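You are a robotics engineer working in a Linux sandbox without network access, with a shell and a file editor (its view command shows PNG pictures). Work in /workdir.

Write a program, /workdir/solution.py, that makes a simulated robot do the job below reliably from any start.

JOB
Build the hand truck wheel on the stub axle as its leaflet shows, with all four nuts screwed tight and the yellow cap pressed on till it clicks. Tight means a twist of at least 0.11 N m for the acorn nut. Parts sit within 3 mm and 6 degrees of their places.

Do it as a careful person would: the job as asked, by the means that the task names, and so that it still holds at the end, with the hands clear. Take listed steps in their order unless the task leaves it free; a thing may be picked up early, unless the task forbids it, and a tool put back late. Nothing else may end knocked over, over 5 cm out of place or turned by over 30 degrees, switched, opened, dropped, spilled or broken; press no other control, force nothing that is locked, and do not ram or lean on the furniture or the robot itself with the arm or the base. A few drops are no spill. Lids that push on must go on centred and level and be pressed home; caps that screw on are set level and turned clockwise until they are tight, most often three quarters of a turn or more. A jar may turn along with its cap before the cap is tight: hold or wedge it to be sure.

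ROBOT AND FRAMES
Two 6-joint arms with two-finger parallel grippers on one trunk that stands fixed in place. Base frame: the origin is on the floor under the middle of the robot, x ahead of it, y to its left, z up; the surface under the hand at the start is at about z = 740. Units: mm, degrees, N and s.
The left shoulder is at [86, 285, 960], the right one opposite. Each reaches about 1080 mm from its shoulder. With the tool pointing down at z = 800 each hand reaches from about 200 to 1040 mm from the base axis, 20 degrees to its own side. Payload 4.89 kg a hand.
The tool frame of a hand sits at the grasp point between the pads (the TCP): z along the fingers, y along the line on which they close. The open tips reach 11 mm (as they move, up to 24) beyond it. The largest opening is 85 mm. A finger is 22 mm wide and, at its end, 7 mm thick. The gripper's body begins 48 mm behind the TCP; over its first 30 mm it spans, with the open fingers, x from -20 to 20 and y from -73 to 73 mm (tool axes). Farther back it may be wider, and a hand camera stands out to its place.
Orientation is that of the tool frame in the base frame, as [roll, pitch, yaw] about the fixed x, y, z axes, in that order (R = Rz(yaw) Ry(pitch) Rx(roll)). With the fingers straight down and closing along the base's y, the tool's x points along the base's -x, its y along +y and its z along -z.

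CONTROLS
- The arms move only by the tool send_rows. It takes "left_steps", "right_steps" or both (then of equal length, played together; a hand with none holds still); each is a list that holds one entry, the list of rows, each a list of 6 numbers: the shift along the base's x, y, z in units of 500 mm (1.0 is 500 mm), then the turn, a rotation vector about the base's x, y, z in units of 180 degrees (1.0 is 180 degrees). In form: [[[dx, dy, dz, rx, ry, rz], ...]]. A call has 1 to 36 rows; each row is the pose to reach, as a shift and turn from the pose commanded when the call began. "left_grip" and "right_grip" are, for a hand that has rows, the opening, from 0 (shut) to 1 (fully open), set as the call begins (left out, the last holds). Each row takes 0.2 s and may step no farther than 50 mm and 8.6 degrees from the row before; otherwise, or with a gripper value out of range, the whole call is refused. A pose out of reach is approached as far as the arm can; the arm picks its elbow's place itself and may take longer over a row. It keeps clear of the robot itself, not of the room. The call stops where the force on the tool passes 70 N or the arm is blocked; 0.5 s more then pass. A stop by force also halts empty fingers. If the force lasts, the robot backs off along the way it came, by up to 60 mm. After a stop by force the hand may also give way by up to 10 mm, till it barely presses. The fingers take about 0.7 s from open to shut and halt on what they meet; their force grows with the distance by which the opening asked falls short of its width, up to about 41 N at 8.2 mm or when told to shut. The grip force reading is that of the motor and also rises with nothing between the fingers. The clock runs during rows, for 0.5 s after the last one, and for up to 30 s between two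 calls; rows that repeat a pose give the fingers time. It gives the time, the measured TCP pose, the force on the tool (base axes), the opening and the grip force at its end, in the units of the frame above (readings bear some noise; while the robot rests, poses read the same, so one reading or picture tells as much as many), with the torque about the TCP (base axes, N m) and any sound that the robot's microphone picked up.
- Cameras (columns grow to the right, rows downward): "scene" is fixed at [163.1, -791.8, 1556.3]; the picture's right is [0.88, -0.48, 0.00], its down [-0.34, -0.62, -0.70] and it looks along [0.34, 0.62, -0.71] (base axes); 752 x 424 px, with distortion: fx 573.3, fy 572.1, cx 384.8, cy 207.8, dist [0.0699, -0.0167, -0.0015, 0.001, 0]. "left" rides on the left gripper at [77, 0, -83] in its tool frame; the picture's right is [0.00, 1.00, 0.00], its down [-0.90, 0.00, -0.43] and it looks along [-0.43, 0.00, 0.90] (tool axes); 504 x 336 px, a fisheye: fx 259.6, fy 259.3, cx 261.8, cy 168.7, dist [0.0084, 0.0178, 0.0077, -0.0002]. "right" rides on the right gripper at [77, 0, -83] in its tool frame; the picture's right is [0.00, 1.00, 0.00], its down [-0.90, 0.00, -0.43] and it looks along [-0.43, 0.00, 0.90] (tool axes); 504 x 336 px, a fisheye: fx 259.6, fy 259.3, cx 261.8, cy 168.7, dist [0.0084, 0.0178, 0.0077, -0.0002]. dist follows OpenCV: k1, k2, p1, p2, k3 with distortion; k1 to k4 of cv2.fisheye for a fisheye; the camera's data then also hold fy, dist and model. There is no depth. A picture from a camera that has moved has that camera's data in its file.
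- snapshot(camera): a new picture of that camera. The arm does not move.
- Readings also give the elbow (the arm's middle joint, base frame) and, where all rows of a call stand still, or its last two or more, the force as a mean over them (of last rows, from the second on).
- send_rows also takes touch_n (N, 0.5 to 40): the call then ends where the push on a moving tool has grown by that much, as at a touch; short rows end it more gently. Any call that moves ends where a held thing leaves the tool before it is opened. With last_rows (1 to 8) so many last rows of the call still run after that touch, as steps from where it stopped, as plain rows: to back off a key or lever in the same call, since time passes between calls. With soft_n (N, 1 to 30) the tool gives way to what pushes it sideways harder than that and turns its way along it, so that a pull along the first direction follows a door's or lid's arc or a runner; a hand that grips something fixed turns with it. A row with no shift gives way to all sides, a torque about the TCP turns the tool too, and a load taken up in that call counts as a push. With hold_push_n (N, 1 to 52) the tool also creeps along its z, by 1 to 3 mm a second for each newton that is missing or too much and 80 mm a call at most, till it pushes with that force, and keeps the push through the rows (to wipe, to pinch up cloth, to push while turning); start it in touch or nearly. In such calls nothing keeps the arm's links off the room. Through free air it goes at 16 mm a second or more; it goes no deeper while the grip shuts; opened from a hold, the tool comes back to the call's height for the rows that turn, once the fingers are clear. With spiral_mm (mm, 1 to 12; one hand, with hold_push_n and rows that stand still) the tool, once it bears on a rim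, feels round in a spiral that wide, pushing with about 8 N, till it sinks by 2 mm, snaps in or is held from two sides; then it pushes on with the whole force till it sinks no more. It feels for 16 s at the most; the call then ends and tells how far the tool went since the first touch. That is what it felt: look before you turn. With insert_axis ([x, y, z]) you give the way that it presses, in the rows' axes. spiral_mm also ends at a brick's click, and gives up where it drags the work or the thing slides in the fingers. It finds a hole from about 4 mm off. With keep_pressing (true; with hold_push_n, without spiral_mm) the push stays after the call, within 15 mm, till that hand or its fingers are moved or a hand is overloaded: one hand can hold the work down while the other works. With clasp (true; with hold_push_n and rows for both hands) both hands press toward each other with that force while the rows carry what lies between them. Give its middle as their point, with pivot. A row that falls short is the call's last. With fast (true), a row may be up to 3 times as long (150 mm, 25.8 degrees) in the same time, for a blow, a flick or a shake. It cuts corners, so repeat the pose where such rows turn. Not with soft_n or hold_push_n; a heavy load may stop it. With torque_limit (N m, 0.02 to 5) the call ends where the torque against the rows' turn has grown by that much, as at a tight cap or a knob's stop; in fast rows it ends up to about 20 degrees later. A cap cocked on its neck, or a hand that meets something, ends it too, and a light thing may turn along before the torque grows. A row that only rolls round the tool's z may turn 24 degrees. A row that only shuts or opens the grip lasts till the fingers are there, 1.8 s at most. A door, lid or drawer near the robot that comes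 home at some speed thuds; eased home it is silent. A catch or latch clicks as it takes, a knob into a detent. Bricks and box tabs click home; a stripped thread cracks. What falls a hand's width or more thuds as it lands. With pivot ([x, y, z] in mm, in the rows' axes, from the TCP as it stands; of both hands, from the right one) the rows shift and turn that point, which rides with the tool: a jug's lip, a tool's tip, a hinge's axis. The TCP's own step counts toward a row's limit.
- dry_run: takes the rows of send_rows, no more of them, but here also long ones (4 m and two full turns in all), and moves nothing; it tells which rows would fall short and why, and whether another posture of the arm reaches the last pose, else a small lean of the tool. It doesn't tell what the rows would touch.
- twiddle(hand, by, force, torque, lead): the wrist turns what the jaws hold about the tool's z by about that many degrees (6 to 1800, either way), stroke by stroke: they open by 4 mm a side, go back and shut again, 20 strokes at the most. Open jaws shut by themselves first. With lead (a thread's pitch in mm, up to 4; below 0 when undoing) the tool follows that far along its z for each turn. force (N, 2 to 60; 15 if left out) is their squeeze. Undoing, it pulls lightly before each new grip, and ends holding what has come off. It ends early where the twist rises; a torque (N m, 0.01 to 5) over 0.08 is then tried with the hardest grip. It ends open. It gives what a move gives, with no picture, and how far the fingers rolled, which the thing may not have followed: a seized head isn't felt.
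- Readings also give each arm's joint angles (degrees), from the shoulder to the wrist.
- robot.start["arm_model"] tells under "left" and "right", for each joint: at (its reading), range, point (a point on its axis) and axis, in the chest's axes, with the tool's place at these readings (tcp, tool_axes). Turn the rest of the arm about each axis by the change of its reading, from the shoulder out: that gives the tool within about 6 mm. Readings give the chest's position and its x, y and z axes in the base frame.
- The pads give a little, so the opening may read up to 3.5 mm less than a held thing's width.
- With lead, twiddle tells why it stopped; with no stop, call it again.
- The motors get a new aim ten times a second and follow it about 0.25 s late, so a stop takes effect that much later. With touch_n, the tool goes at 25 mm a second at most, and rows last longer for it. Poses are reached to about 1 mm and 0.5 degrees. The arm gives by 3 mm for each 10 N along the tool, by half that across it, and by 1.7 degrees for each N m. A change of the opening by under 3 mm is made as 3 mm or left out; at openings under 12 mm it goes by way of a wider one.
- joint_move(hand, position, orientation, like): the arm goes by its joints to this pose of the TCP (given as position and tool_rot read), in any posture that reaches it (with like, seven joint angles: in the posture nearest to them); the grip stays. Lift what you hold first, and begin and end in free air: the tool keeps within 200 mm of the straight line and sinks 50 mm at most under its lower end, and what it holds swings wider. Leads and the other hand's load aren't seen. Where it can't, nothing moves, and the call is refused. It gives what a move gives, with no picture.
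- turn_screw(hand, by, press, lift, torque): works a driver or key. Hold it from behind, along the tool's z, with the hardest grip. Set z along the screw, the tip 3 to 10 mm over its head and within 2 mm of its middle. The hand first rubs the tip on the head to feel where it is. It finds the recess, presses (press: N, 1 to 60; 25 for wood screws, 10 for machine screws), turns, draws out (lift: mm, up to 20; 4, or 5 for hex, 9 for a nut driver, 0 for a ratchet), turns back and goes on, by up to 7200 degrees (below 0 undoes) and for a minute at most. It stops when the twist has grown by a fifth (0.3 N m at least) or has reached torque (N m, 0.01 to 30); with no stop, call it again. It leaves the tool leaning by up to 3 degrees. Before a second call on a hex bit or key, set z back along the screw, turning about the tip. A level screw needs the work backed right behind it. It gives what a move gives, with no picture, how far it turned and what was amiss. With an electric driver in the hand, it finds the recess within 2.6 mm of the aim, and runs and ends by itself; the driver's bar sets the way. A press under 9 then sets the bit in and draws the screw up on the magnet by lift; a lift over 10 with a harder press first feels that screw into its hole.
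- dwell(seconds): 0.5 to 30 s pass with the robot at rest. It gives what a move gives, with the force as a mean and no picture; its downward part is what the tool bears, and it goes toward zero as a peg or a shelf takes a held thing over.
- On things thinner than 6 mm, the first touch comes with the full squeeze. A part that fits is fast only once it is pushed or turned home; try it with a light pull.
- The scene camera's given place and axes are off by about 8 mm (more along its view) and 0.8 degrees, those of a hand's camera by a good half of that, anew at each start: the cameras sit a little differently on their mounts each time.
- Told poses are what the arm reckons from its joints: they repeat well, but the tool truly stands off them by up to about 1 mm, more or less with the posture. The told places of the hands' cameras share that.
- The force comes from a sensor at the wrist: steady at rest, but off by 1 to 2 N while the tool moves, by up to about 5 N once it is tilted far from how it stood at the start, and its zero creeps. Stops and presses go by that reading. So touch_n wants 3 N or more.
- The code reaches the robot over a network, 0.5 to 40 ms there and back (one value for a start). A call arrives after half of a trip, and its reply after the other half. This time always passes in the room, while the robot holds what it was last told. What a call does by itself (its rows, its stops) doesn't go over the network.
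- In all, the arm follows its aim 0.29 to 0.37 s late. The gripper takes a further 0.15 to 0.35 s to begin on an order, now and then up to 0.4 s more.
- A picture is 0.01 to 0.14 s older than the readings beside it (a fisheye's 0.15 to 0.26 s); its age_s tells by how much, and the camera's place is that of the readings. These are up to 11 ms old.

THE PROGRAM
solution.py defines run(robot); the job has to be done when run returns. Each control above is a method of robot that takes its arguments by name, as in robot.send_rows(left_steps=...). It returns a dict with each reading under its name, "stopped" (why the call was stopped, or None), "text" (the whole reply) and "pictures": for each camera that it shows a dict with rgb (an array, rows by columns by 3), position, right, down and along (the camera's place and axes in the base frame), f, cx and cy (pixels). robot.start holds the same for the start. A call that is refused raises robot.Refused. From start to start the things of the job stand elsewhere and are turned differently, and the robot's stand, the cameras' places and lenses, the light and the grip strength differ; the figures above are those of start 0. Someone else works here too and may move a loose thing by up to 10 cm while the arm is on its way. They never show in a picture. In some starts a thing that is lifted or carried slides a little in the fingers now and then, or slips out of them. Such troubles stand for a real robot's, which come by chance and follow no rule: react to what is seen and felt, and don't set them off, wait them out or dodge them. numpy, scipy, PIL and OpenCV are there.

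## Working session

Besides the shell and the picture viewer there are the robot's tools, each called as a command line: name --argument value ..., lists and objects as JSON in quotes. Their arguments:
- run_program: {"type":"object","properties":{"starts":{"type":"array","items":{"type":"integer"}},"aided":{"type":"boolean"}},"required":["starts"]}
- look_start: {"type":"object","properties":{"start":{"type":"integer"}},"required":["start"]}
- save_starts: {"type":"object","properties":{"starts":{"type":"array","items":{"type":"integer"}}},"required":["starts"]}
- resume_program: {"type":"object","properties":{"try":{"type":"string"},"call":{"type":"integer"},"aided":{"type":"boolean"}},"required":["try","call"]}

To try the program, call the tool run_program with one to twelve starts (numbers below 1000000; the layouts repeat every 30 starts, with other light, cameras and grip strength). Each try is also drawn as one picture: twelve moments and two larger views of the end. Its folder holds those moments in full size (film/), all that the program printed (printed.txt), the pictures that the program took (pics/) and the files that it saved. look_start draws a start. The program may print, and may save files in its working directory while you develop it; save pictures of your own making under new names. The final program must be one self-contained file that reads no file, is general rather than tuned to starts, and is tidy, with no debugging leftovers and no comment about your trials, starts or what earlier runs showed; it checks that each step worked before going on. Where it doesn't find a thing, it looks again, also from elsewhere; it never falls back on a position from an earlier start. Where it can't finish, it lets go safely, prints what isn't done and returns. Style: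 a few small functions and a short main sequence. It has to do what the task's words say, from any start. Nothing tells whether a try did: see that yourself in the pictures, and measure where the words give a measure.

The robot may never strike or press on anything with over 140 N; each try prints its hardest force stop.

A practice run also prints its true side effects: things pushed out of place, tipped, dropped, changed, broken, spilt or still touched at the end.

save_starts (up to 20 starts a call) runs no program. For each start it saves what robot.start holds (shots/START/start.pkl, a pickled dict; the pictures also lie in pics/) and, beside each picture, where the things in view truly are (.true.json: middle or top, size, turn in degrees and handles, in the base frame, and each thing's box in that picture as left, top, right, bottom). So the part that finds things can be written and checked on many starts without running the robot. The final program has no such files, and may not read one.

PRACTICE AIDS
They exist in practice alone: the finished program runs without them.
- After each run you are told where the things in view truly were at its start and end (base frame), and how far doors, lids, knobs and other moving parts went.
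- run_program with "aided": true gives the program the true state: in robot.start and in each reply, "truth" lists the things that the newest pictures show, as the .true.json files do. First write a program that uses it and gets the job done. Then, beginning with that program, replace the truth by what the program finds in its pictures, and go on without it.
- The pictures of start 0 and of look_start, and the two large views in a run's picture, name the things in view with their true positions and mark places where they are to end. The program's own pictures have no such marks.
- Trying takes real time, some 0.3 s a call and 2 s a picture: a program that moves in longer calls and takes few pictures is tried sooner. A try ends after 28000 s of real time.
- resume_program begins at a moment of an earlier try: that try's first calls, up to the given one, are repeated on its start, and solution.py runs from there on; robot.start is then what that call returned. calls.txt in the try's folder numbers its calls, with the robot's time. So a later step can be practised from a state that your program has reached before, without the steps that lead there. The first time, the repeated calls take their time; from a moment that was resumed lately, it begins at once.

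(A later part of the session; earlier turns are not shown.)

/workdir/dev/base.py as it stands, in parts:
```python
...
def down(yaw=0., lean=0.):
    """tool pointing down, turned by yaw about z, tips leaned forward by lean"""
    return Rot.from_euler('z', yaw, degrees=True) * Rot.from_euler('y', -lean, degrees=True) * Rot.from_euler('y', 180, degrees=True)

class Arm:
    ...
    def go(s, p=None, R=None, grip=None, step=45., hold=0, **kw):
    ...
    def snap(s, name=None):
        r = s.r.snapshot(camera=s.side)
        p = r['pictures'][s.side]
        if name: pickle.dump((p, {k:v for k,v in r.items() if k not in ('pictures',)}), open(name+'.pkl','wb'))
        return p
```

View /workdir/out/a.png

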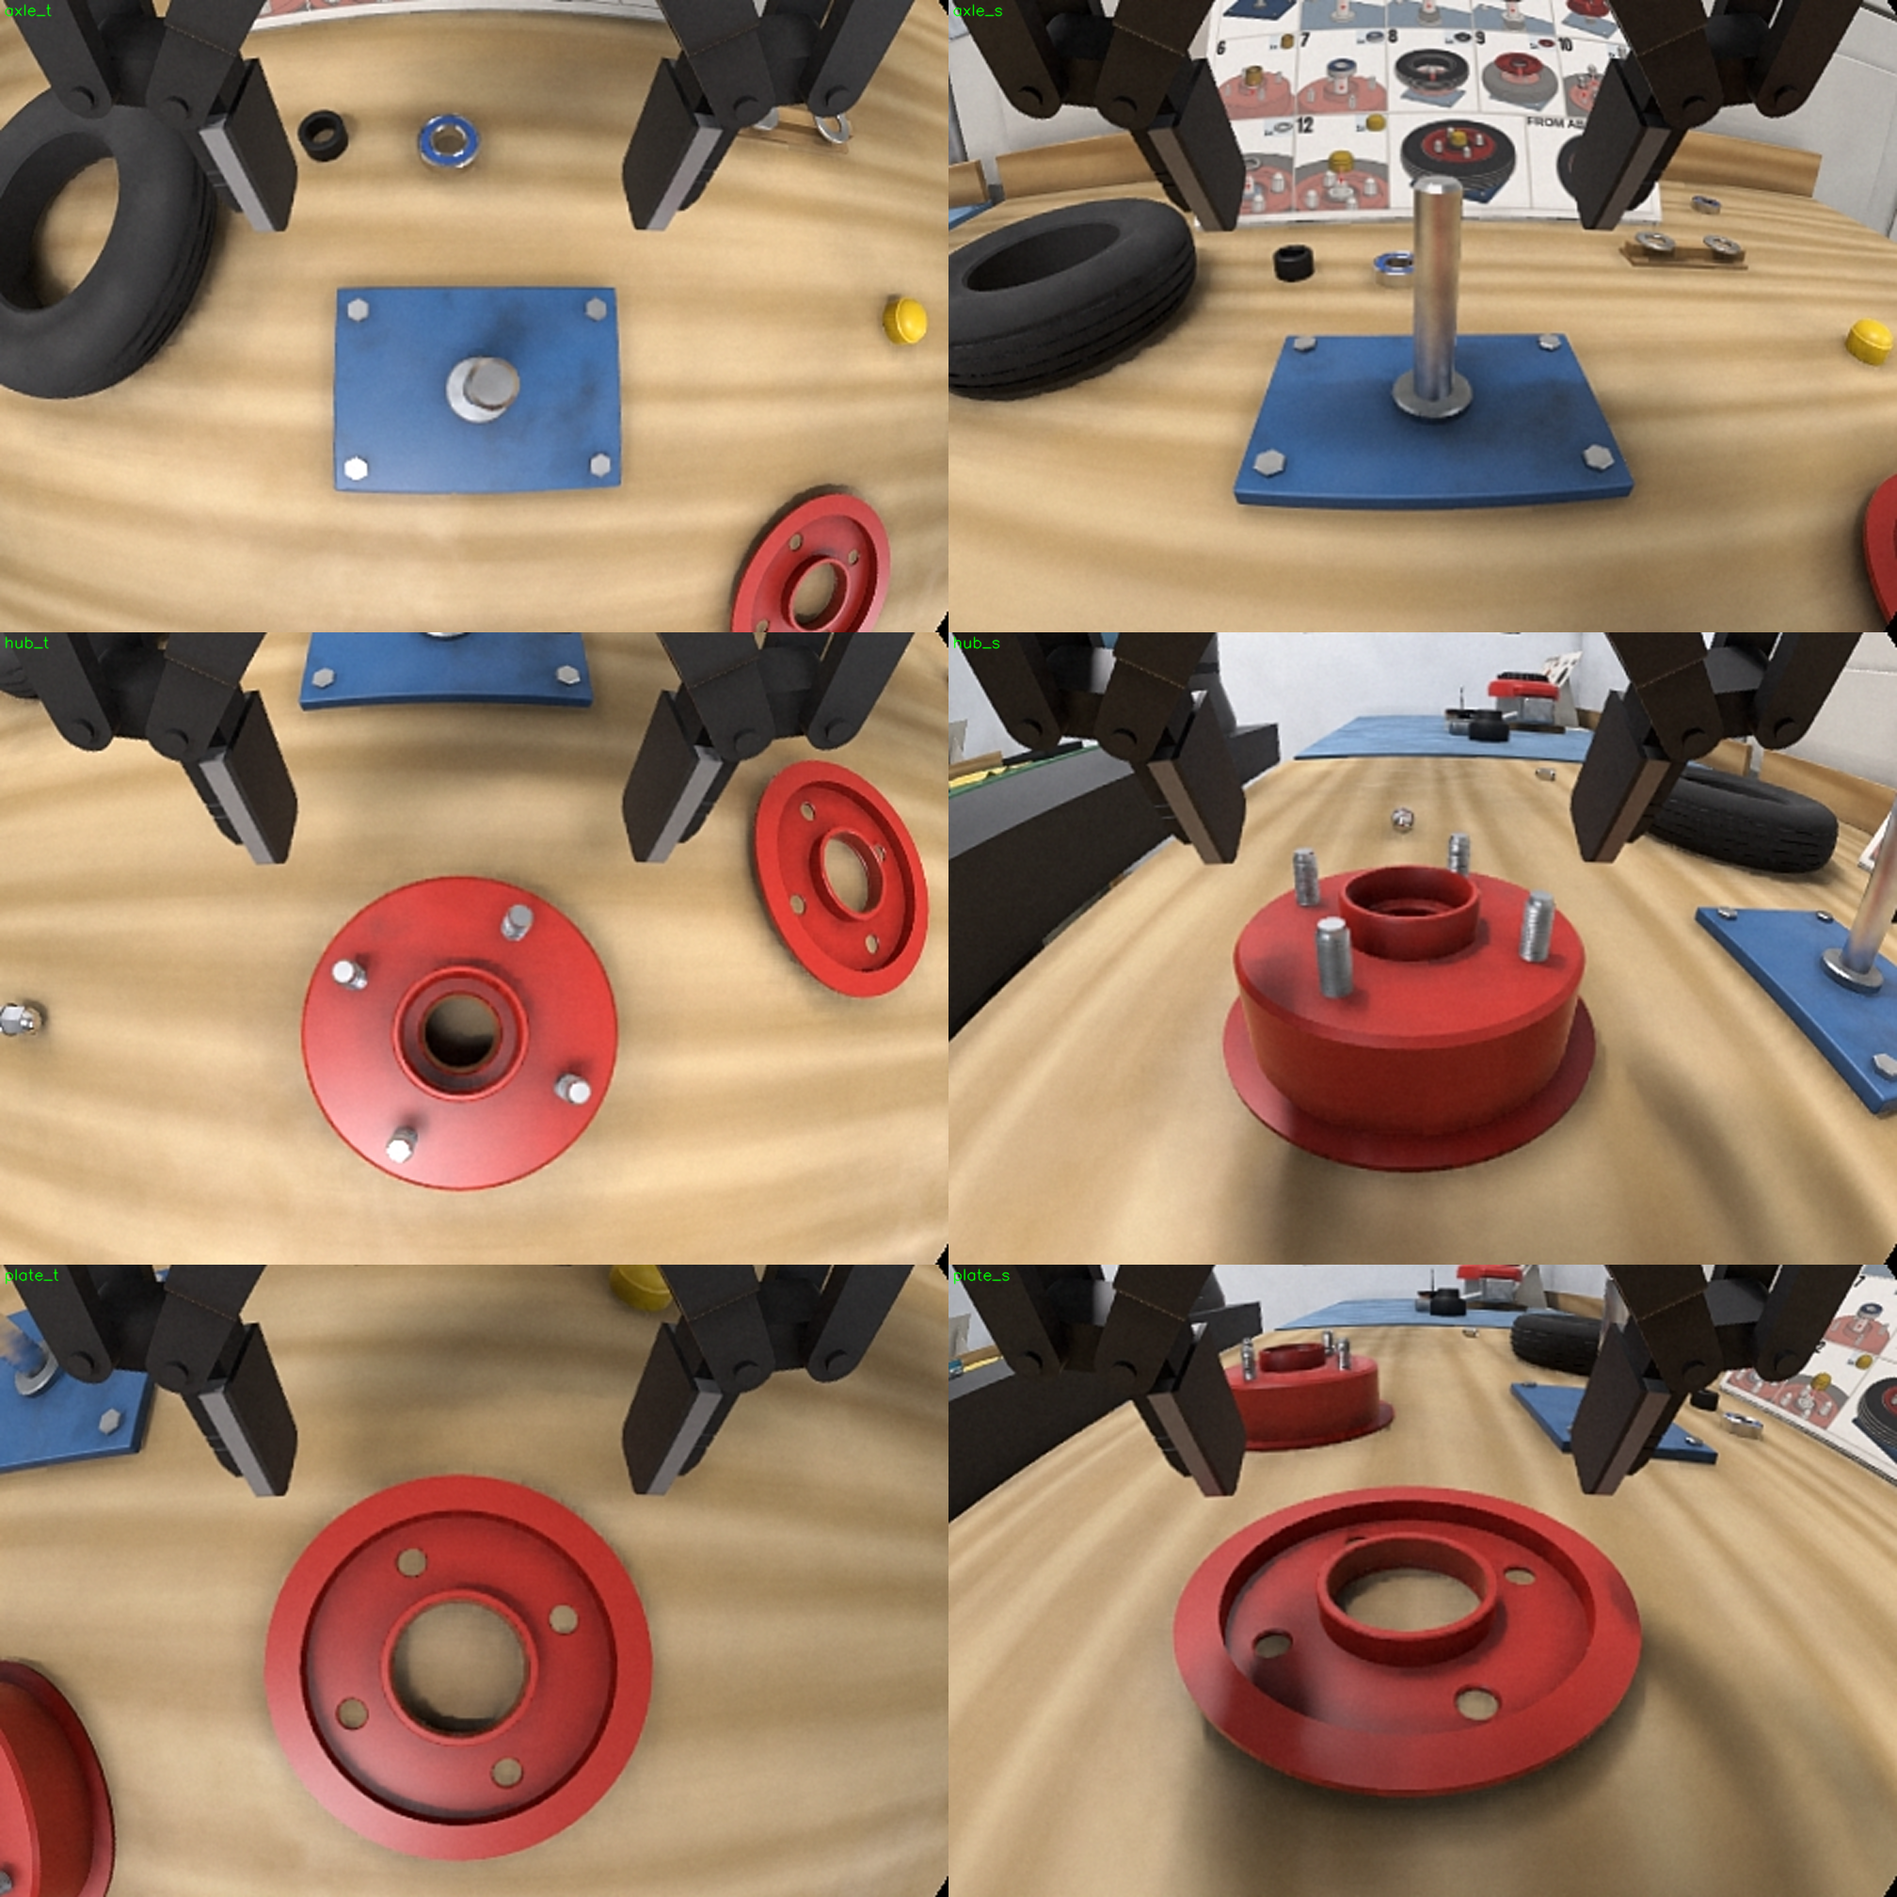

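View /workdir/out/b.png

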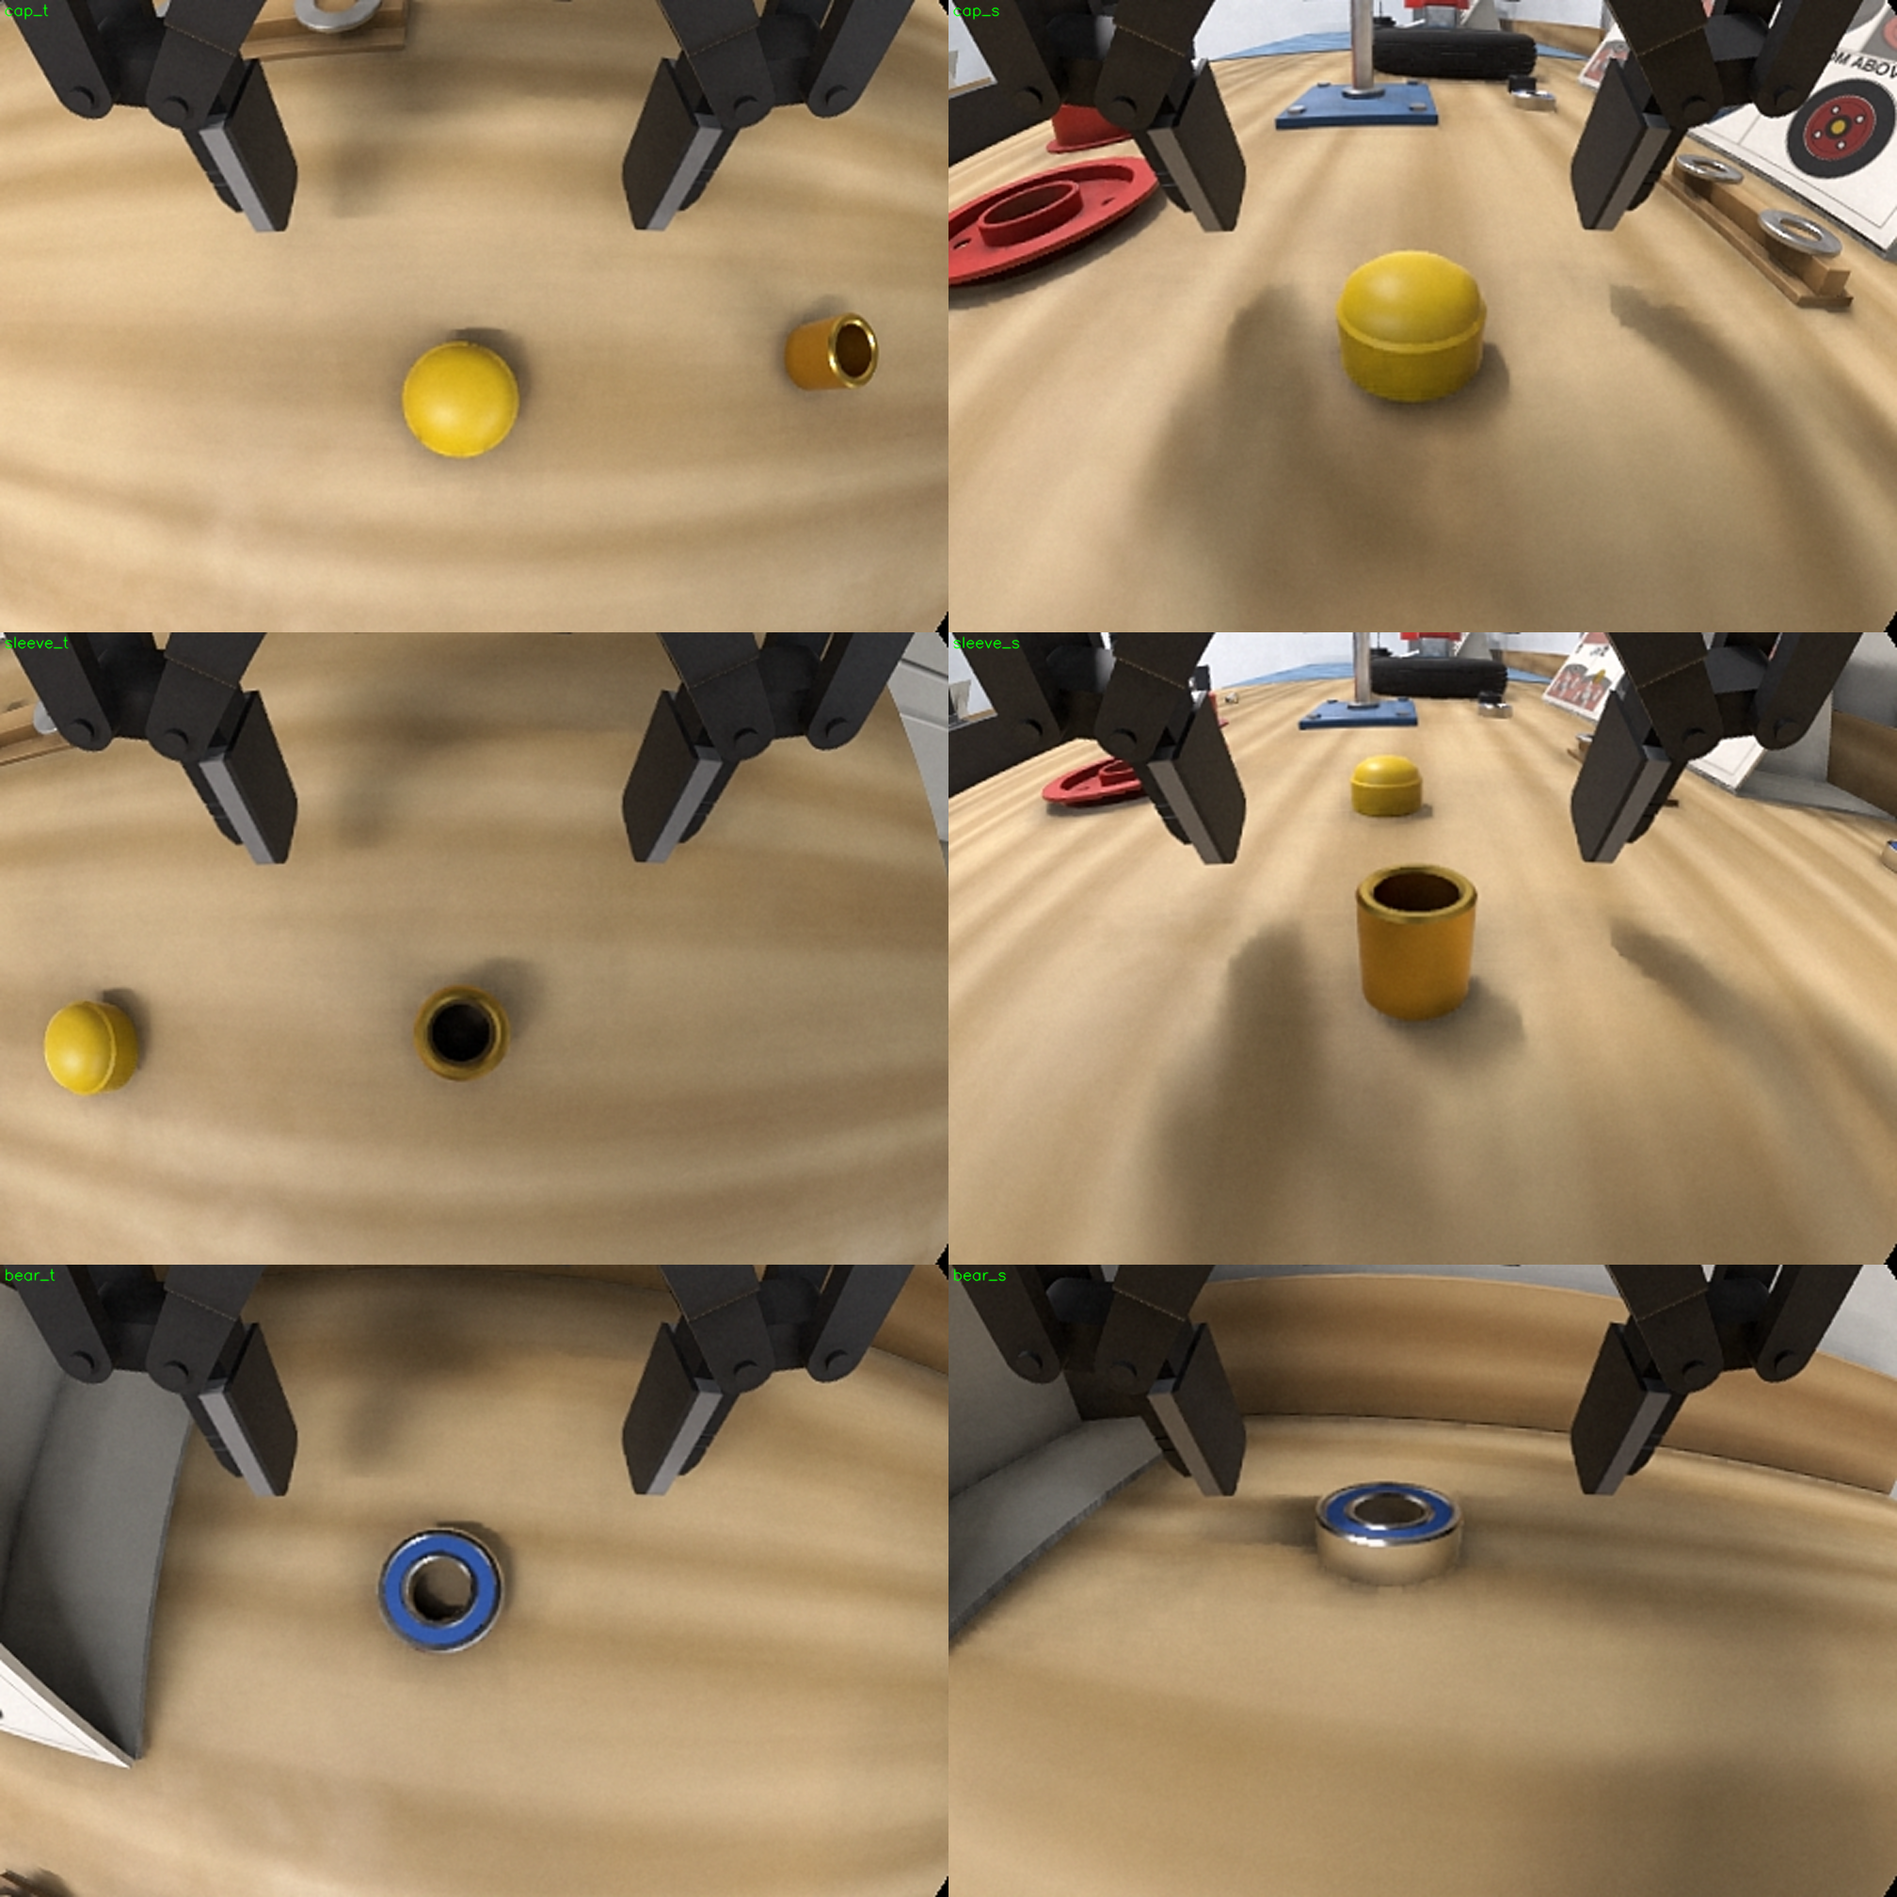

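View /workdir/out/c.png

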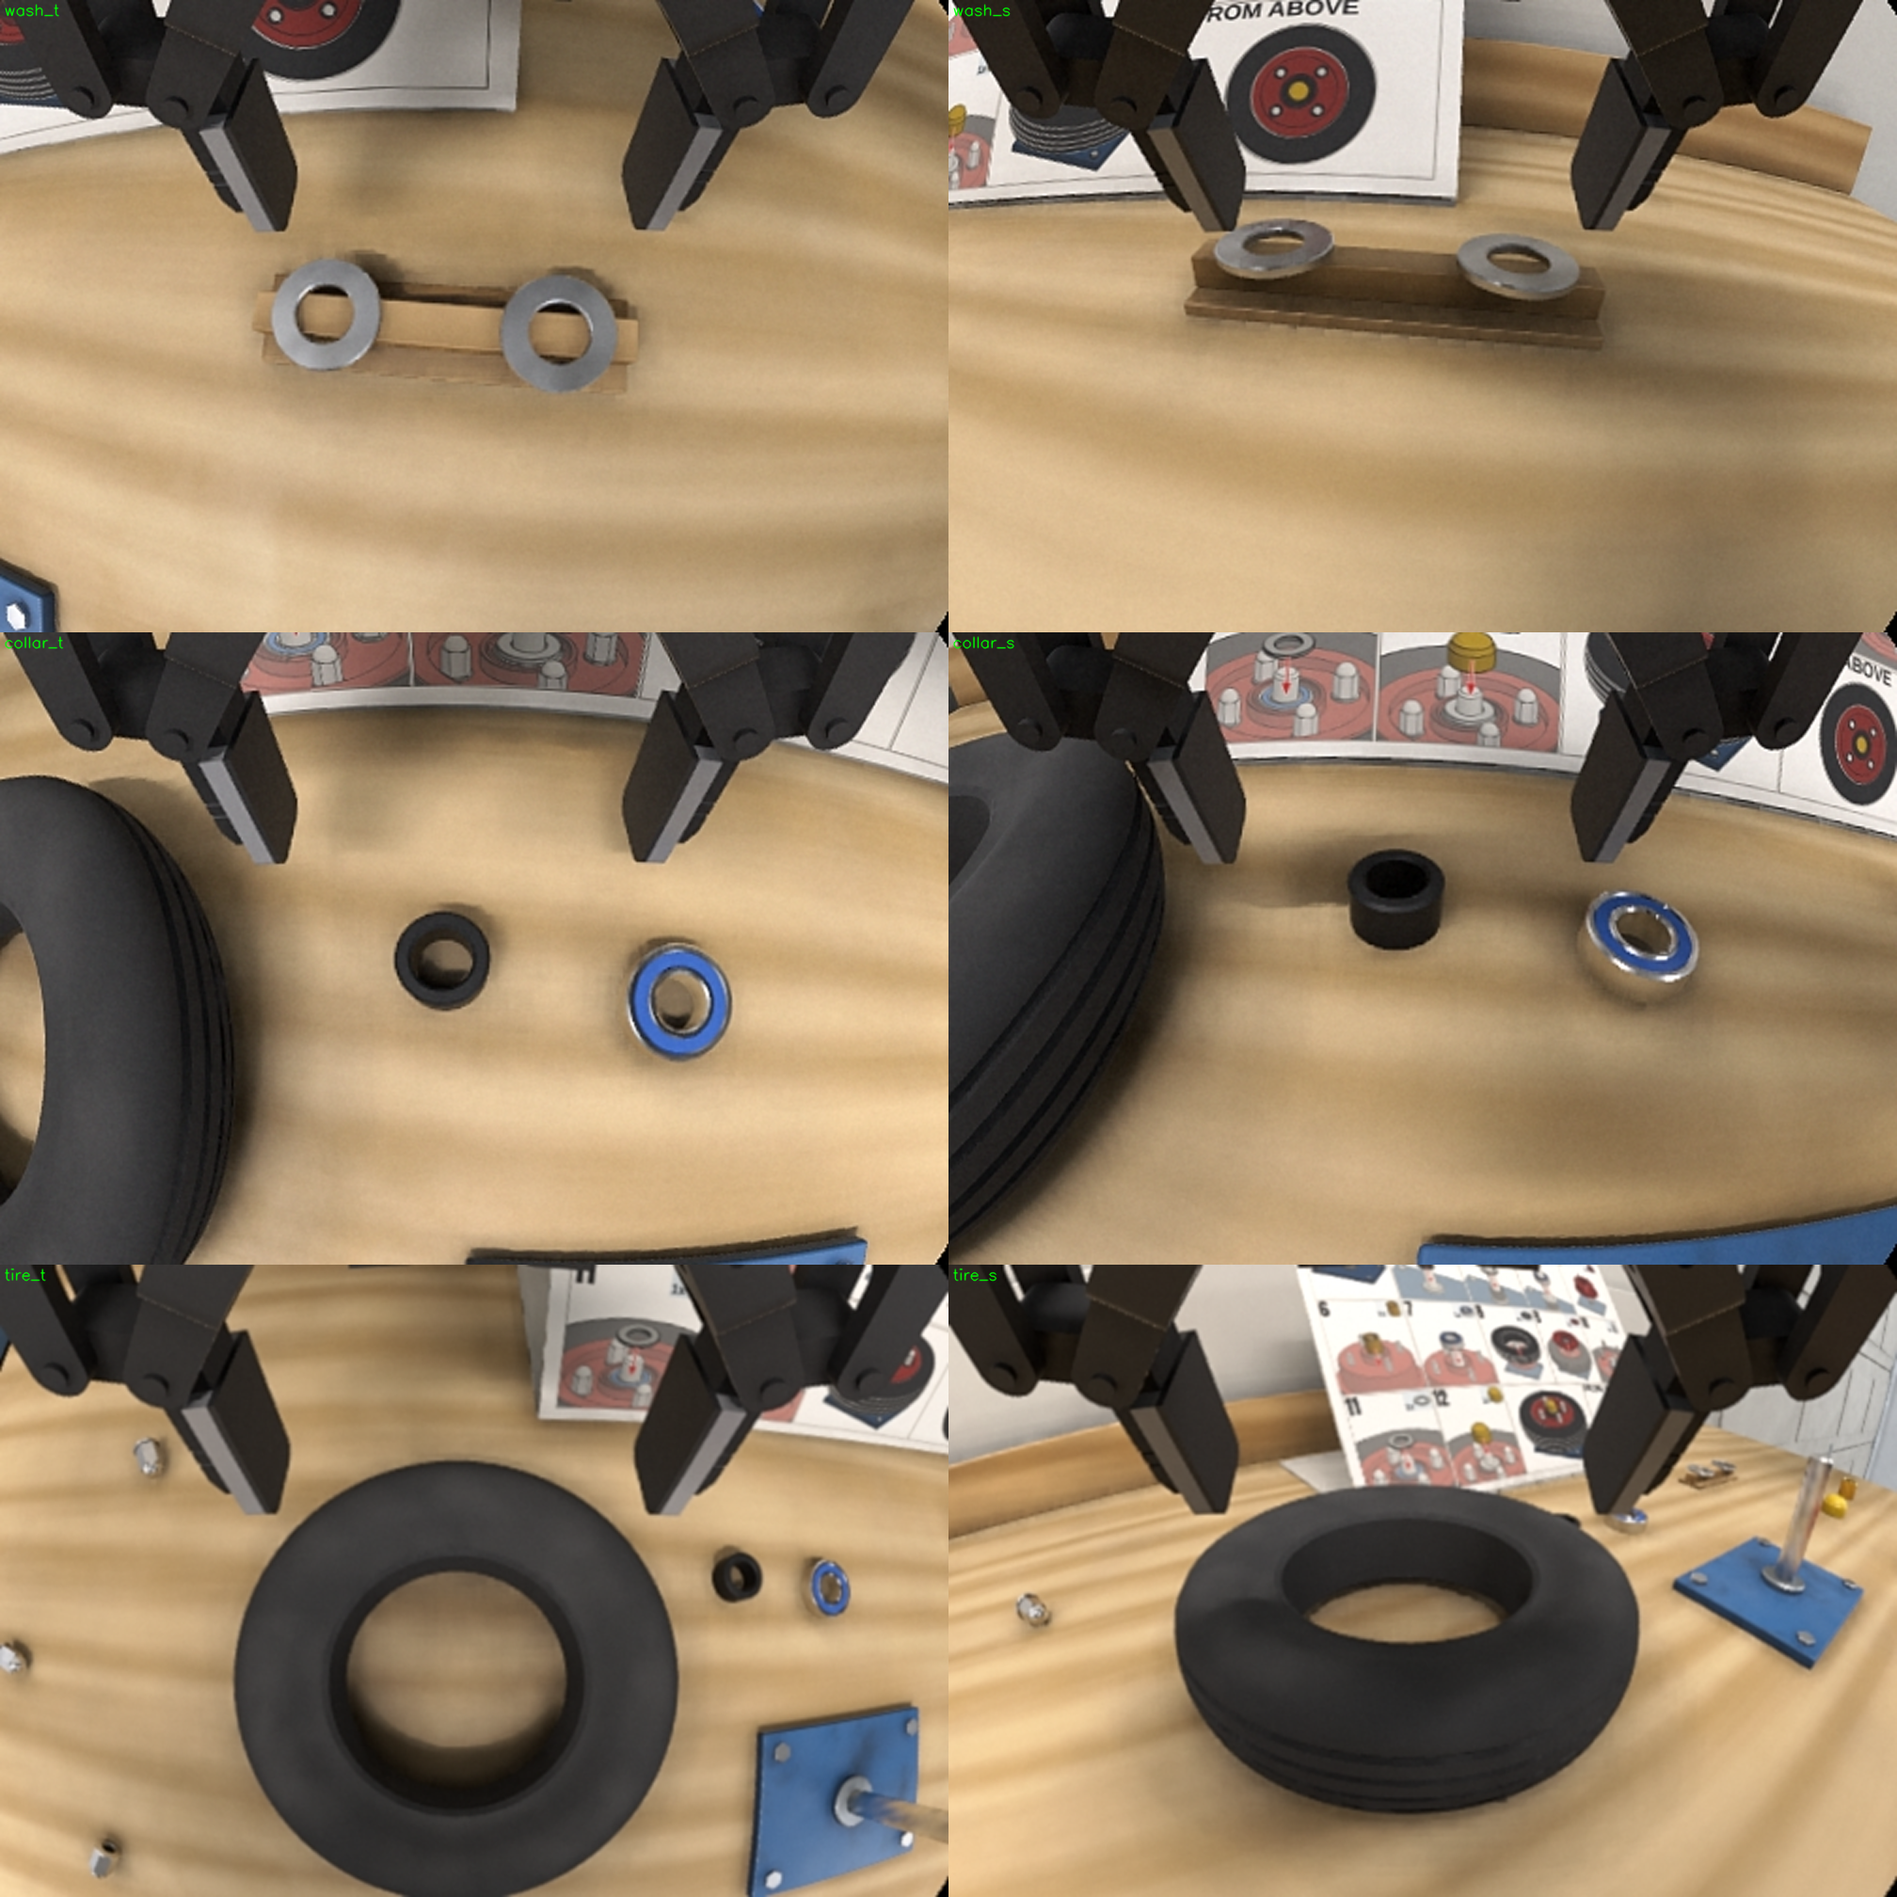

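View /workdir/out/d.png

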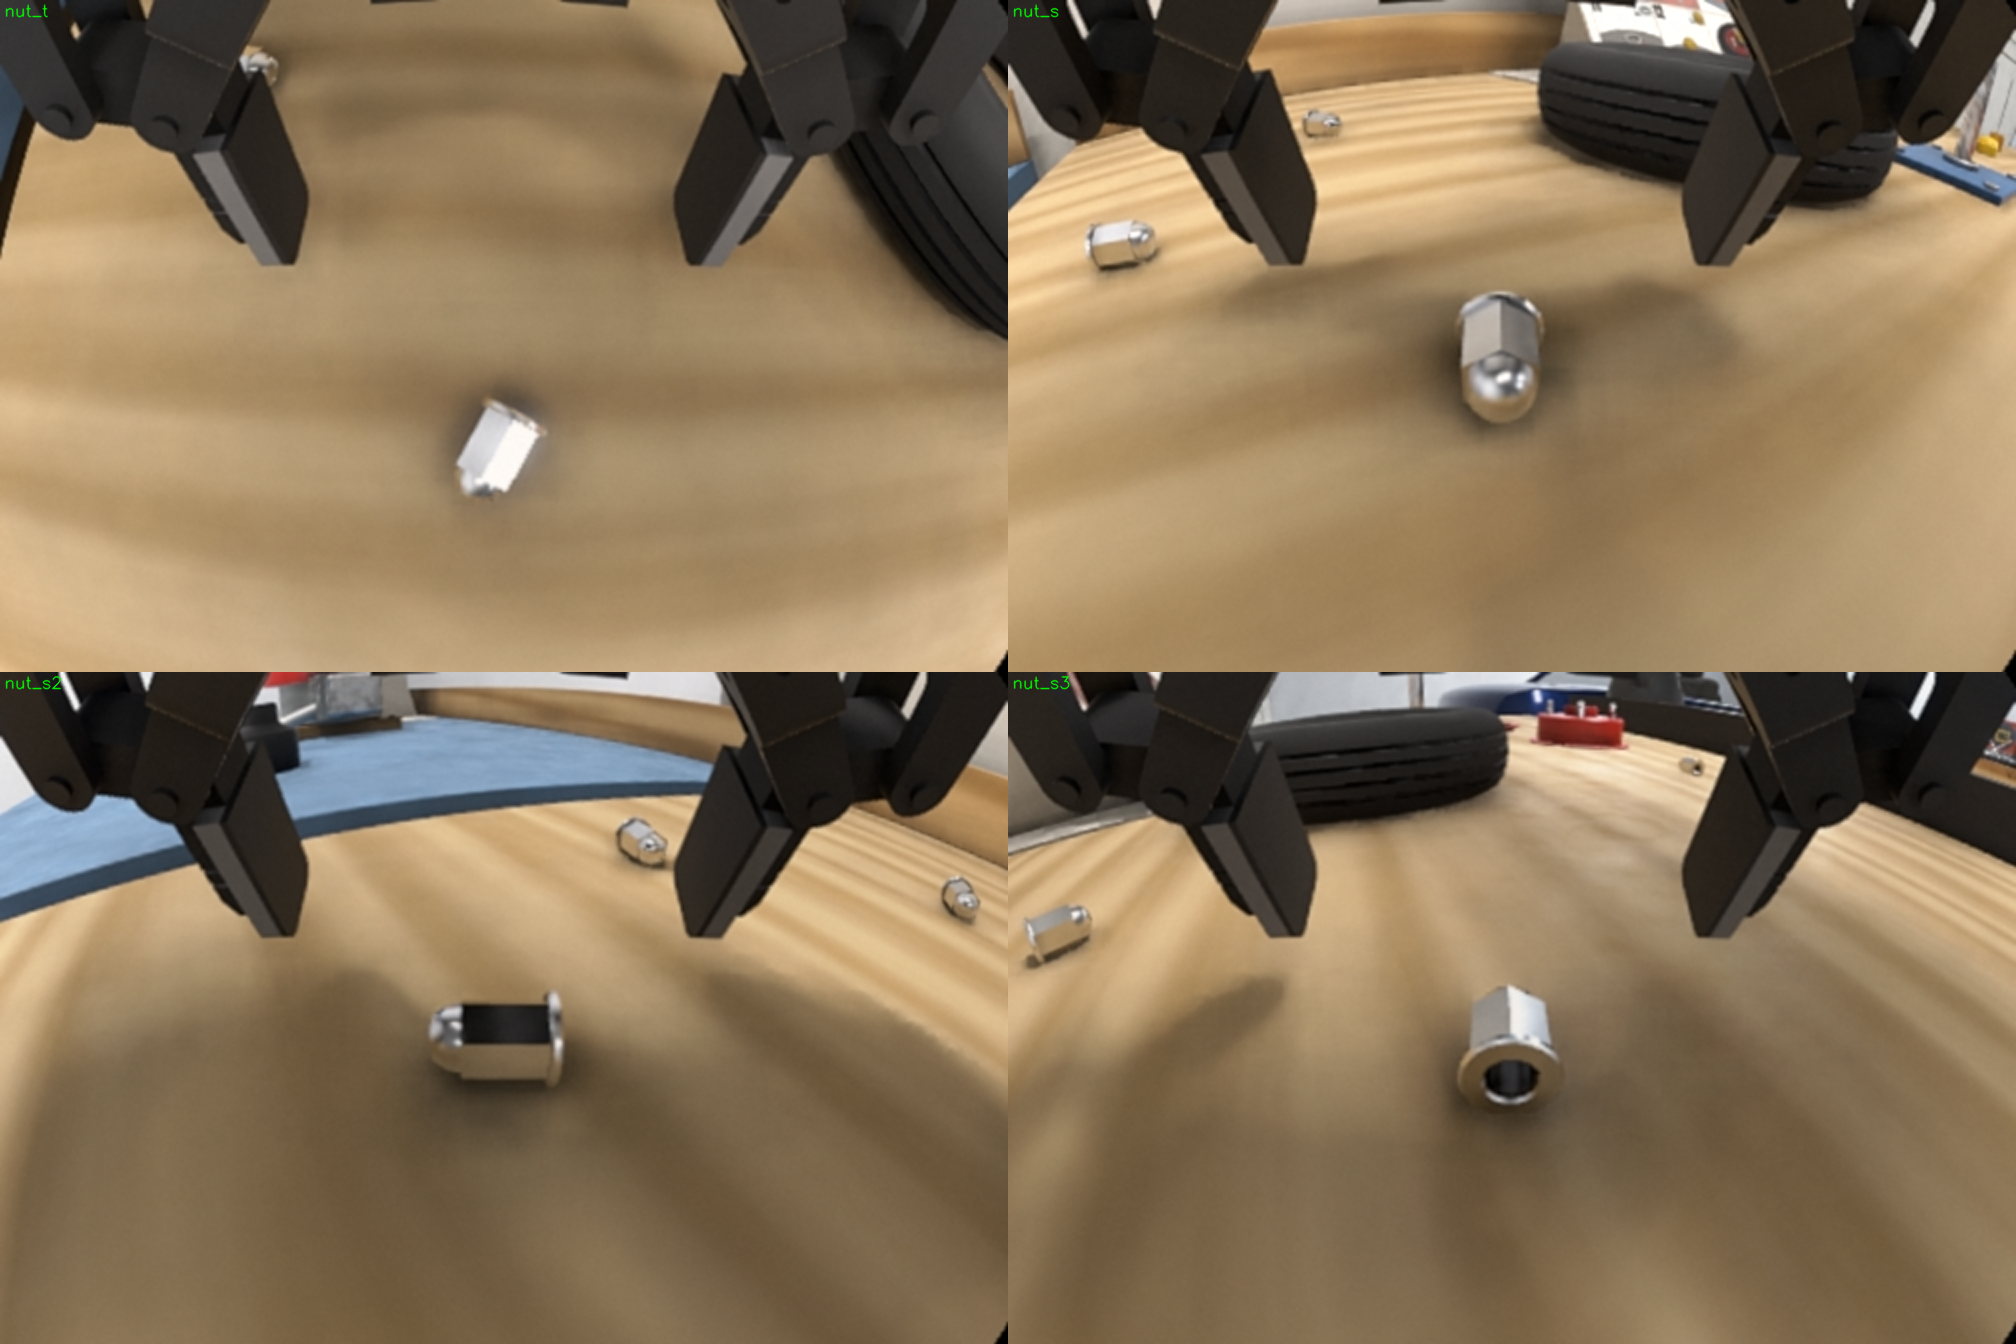

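```bash
cd /workdir
cat dev/base.py > solution.py; cat >> solution.py <<'E'

def run(robot):
    A = Arm(robot,'right'); B = Arm(robot,'left')
    B.go([450,560,1100])
    def view(A, name, c, dist, yaw, lean, off=0):
        R = down(yaw, lean)
        d = R.apply(Rot.from_euler('y',off,degrees=True).apply([-0.43,0,0.9]))
        cp = np.array(c)-d*dist
        tcp = cp - R.apply([77,0,-83])
        r=A.go(tcp,R,hold=1); print(name, tcp.round(1), r['stopped'], r[A.side+'_position'], r[A.side+'_tool_rot'])
        A.snap(name)
    c=[560,-95,790]
    k=0
    for yaw,lean,dist,off in [(0,0,200,0),(0,-25,200,0),(0,20,210,10),(-75,0,200,0),(-140,0,200,10),(-70,-20,260,0),(45,0,300,10),(90,0,200,-5),(160,0,200,0),(90,-20,200,15),(0,0,330,15)]:
        view(A,f'cal{k}',c,dist,yaw,lean,off); k+=1
    A.go([540,-250,900],down())
    for g in (85,70,50,35,25,15,0):
        A.go([540,-240,775],grip=g,hold=4)
        r=A.snap(f'fing{g}')
        r=A.go([540,-240,735],touch_n=4,step=4)
        print(g,r['stopped'],r['right_position'],r['right_contact_force'],r['right_finger_gap'],r['right_grip_force'],r['t'])
        if g==85: print(r['text'])
        r=robot.dwell(seconds=0.5); print('   ',r['right_position'],r['right_contact_force'])
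        r=A.go(A.p+[0,0,10]); print('   ',A.p,r['right_position'],r['right_contact_force'])
    A.go([540,-400,850],grip=85)
    print(robot.dry_run(right_steps=[[[0.5,0,0,0,0,0],[0.9,0,0,0,0,0],[1.0,0,0,0,0,0]]]))
    r=A.go([1040,-400,900]); print(r['text'])
    r=A.go([940,-400,900]); print(r['right_position'],r['right_tool_rot'])
    for i in range(6):
        r=A.go(A.p+[-0.3,0,0]); print(A.p,r['right_position'],r['right_tool_rot'])
E
```

```text
(no output)
```

run_program --starts '[0]'

```text
start 0: the program ran to its end; ended at 78 s after 69 calls; force stops 0; side effects: none; picture: runs/005_start0/film.png
truly, at the start (base frame, mm): axle collar middle [702.0, -16.0, 748.0], turned 174.0 degrees; axle washer middle [730.0, -278.0, 755.0], turned -90.0 degrees; ball bearing middle [695.0, -86.0, 745.0], turned -16.0 degrees; wheel hub middle [365.0, -105.0, 766.0], turned 107.0 degrees; spacer sleeve middle [604.0, -504.0, 752.0], turned 86.0 degrees; ball bearing middle [875.0, -421.0, 745.0], turned 177.0 degrees; foam tire middle [651.0, 138.0, 766.0], turned -107.0 degrees; rim plate middle [433.0, -301.0, 746.0], turned 69.0 degrees; axle washer middle [730.0, -342.0, 755.0], turned -90.0 degrees; acorn nut middle [532.0, 345.0, 747.0], turned -119.0 degrees; acorn nut middle [647.0, 422.0, 747.0], turned -18.0 degrees; acorn nut middle [362.0, 109.0, 747.0], turned 2.0 degrees; acorn nut middle [773.0, 322.0, 747.0], turned -59.0 degrees; axle cap middle [595.0, -384.0, 751.0], turned -178.0 degrees; wheel leaflet middle [896.0, -114.0, 873.0], turned -88.0 degrees
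truly, at the end (base frame, mm): axle collar middle [702.0, -16.0, 748.0], turned 174.0 degrees; axle washer middle [730.0, -278.0, 755.0], turned -90.0 degrees; ball bearing middle [695.0, -86.0, 745.0], turned -16.0 degrees; wheel hub middle [365.0, -105.0, 766.0], turned 107.0 degrees; spacer sleeve middle [604.0, -504.0, 752.0], turned 86.0 degrees; ball bearing middle [875.0, -421.0, 745.0], turned 177.0 degrees; foam tire middle [651.0, 138.0, 766.0], turned -107.0 degrees; rim plate middle [433.0, -301.0, 746.0], turned 69.0 degrees; axle washer middle [730.0, -342.0, 755.0], turned -90.0 degrees; acorn nut middle [532.0, 345.0, 747.0], turned -119.0 degrees; acorn nut middle [647.0, 422.0, 747.0], turned -18.0 degrees; acorn nut middle [362.0, 109.0, 747.0], turned 2.0 degrees; acorn nut middle [773.0, 322.0, 747.0], turned -59.0 degrees; axle cap middle [595.0, -384.0, 751.0], turned -178.0 degrees; wheel leaflet middle [896.0, -114.0, 873.0], turned -88.0 degrees; filter cover middle [540.0, 810.0, 773.0], turned -90.0 degrees
.2]
    [ 539.8 -240.   773.9] [539.8, -240.1, 773.9] [-0.8, 0.1, -0.3]
15 stopped in row 5 (right hand): the force on the tool changed by as much as was asked; the commanded pose now lies on the row's line, as far along as the tool got [539.9, -240.2, 764.1] [0.1, 0.1, 0.6] 15.3 0.1 60.3
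    [539.9, -240.2, 764.2] [-0.3, 0.0, 0.5]
    [ 539.9 -240.2  774.1] [539.7, -240.1, 773.8] [-0.7, 0.5, -0.3]
0 stopped in row 5 (right hand): the force on the tool changed by as much as was asked; the commanded pose now lies on the row's line, as far along as the tool got [539.9, -239.6, 763.8] [-0.5, 0.5, 0.6] 0.0 29.8 65.6
    [539.8, -239.6, 763.8] [-0.5, 0.3, 0.3]
    [ 539.9 -239.6  773.8] [539.4, -239.5, 773.6] [-0.5, 0.2, -0.4]
{'stopped': None, 'text': 'right hand would fall short: row 2, 3 (row 2: joint 3 at its end (1 is at the shoulder); short by 14.0 mm and 0.0 degrees; no clear posture reaches the last pose from here)', 'right hand would fall short': 'row 2, 3 (row 2: joint 3 at its end (1 is at the shoulder); short by 14.0 mm and 0.0 degrees; no clear posture reaches the last pose from here)', 'pictures': {}}
t: 71.8
left_position: [450.1, 559.8, 1099.7]
left_tool_rot: [-180.0, 0.0, -179.9]
left_contact_force: [0.7, 0.6, 0.4]
left_wrist_torque: [-0.09, 0.11, -0.01]
left_finger_gap: 85.3
left_grip_force: 0.1
left_joint angles: [-38.6, -13.4, 0.0, 108.0, 94.6, 90.0, -38.5]
left_elbow: [-13.1, 353.1, 1372.9]
right_position: [968.5, -400.3, 892.4]
right_tool_rot: [-179.9, 0.2, -179.8]
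right_contact_force: [-0.6, 0.5, -0.3]
right_wrist_torque: [-0.09, -0.09, 0.01]
right_finger_gap: 85.3
right_grip_force: 0.1
right_joint angles: [-7.2, 76.6, 0.0, 2.4, 79.1, 90.1, -7.4]
right_elbow: [470.9, -465.1, 1059.1]
right hand out of reach, approached as far as the arm can: row 11 (row 11: joint 3 at its end (1 is at the shoulder); short by 30.0 mm and 0.0 degrees)
right joints allow a turn about the tool's z of: [180.0, -160.0]
chest position: [-0.0, -0.1, 960.0]
chest axes: [[1.0, 0.0, 0.0], [0.0, 1.0, 0.0], [0.0, 0.0, 1.0]]
[868.1, -400.1, 892.9] [-179.9, 0.2, -179.9]
[ 939.7 -400.   900. ] [868.1, -400.2, 892.7] [-179.9, 0.1, -179.8]
[ 939.4 -400.   900. ] [868.1, -400.2, 892.6] [-179.9, 0.1, -179.8]
[ 939.1 -400.   900. ] [868.1, -400.2, 892.7] [-179.9, 0.1, -179.8]
[ 938.8 -400.   900. ] [868.1, -400.2, 892.7] [-179.9, 0.1, -179.8]
[ 938.5 -400.   900. ] [867.3, -399.7, 892.6] [-179.9, 0.1, -179.9]
[ 938.2 -400.   900. ] [866.7, -400.4, 892.5] [-179.9, 0.1, -179.9]
```

```bash
cd /workdir; sed -n 12,52p runs/005_start0/printed.txt | cut -c1-260 | sed 's/stopped in row.*tool got//' | grep -v -e ^left -e chest
```

```text
85  [540.0, -239.8, 750.8] [-0.3, 0.8, 0.1] 85.3 0.2 35.5
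t: 35.5
right_position: [540.0, -239.8, 750.8]
right_tool_rot: [-180.0, -0.1, -179.9]
right_contact_force: [-0.3, 0.8, 0.1]
right_wrist_torque: [-0.1, -0.12, 0.03]
right_finger_gap: 85.3
right_grip_force: 0.2
right_joint angles: [5.4, 28.3, 0.0, 122.1, 150.3, 89.9, 5.3]
right_elbow: [260.0, -393.9, 1333.8]
right joints allow a turn about the tool's z of: [170.0, -180.0]

    [539.9, -239.8, 750.8] [-0.8, 0.3, -0.2]
    [ 540.  -239.8  760.8] [539.7, -240.1, 760.7] [-1.1, 0.2, -0.6]
70  [539.9, -240.3, 756.2] [-0.8, 0.5, 0.2] 70.4 0.1 40.7
    [539.9, -240.3, 756.2] [-1.0, 0.6, 0.3]
    [ 539.9 -240.3  766.2] [539.8, -240.1, 766.1] [-0.7, 0.6, -0.7]
50  [540.4, -239.9, 760.8] [0.0, 0.8, 1.0] 50.4 0.0 45.7
    [540.4, -239.9, 760.8] [-0.2, 0.7, 0.7]
    [ 540.4 -239.9  770.8] [540.0, -240.2, 771.0] [-0.5, 0.4, -0.3]
35  [540.0, -240.1, 763.2] [0.0, 0.7, 0.4] 35.1 0.0 50.6
    [540.0, -240.1, 763.3] [-0.2, 0.5, 0.5]
    [ 540.  -240.1  773.2] [539.9, -240.1, 773.1] [-0.9, 0.2, -0.3]
25  [539.8, -240.0, 763.9] [-0.5, 0.5, 0.4] 25.2 0.1 55.5
    [539.8, -240.0, 763.9] [-0.5, 0.1, 0.2]
    [ 539.8 -240.   773.9] [539.8, -240.1, 773.9] [-0.8, 0.1, -0.3]
15  [539.9, -240.2, 764.1] [0.1, 0.1, 0.6] 15.3 0.1 60.3
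    [539.9, -240.2, 764.2] [-0.3, 0.0, 0.5]
    [ 539.9 -240.2  774.1] [539.7, -240.1, 773.8] [-0.7, 0.5, -0.3]
0  [539.9, -239.6, 763.8] [-0.5, 0.5, 0.6] 0.0 29.8 65.6
    [539.8, -239.6, 763.8] [-0.5, 0.3, 0.3]
```

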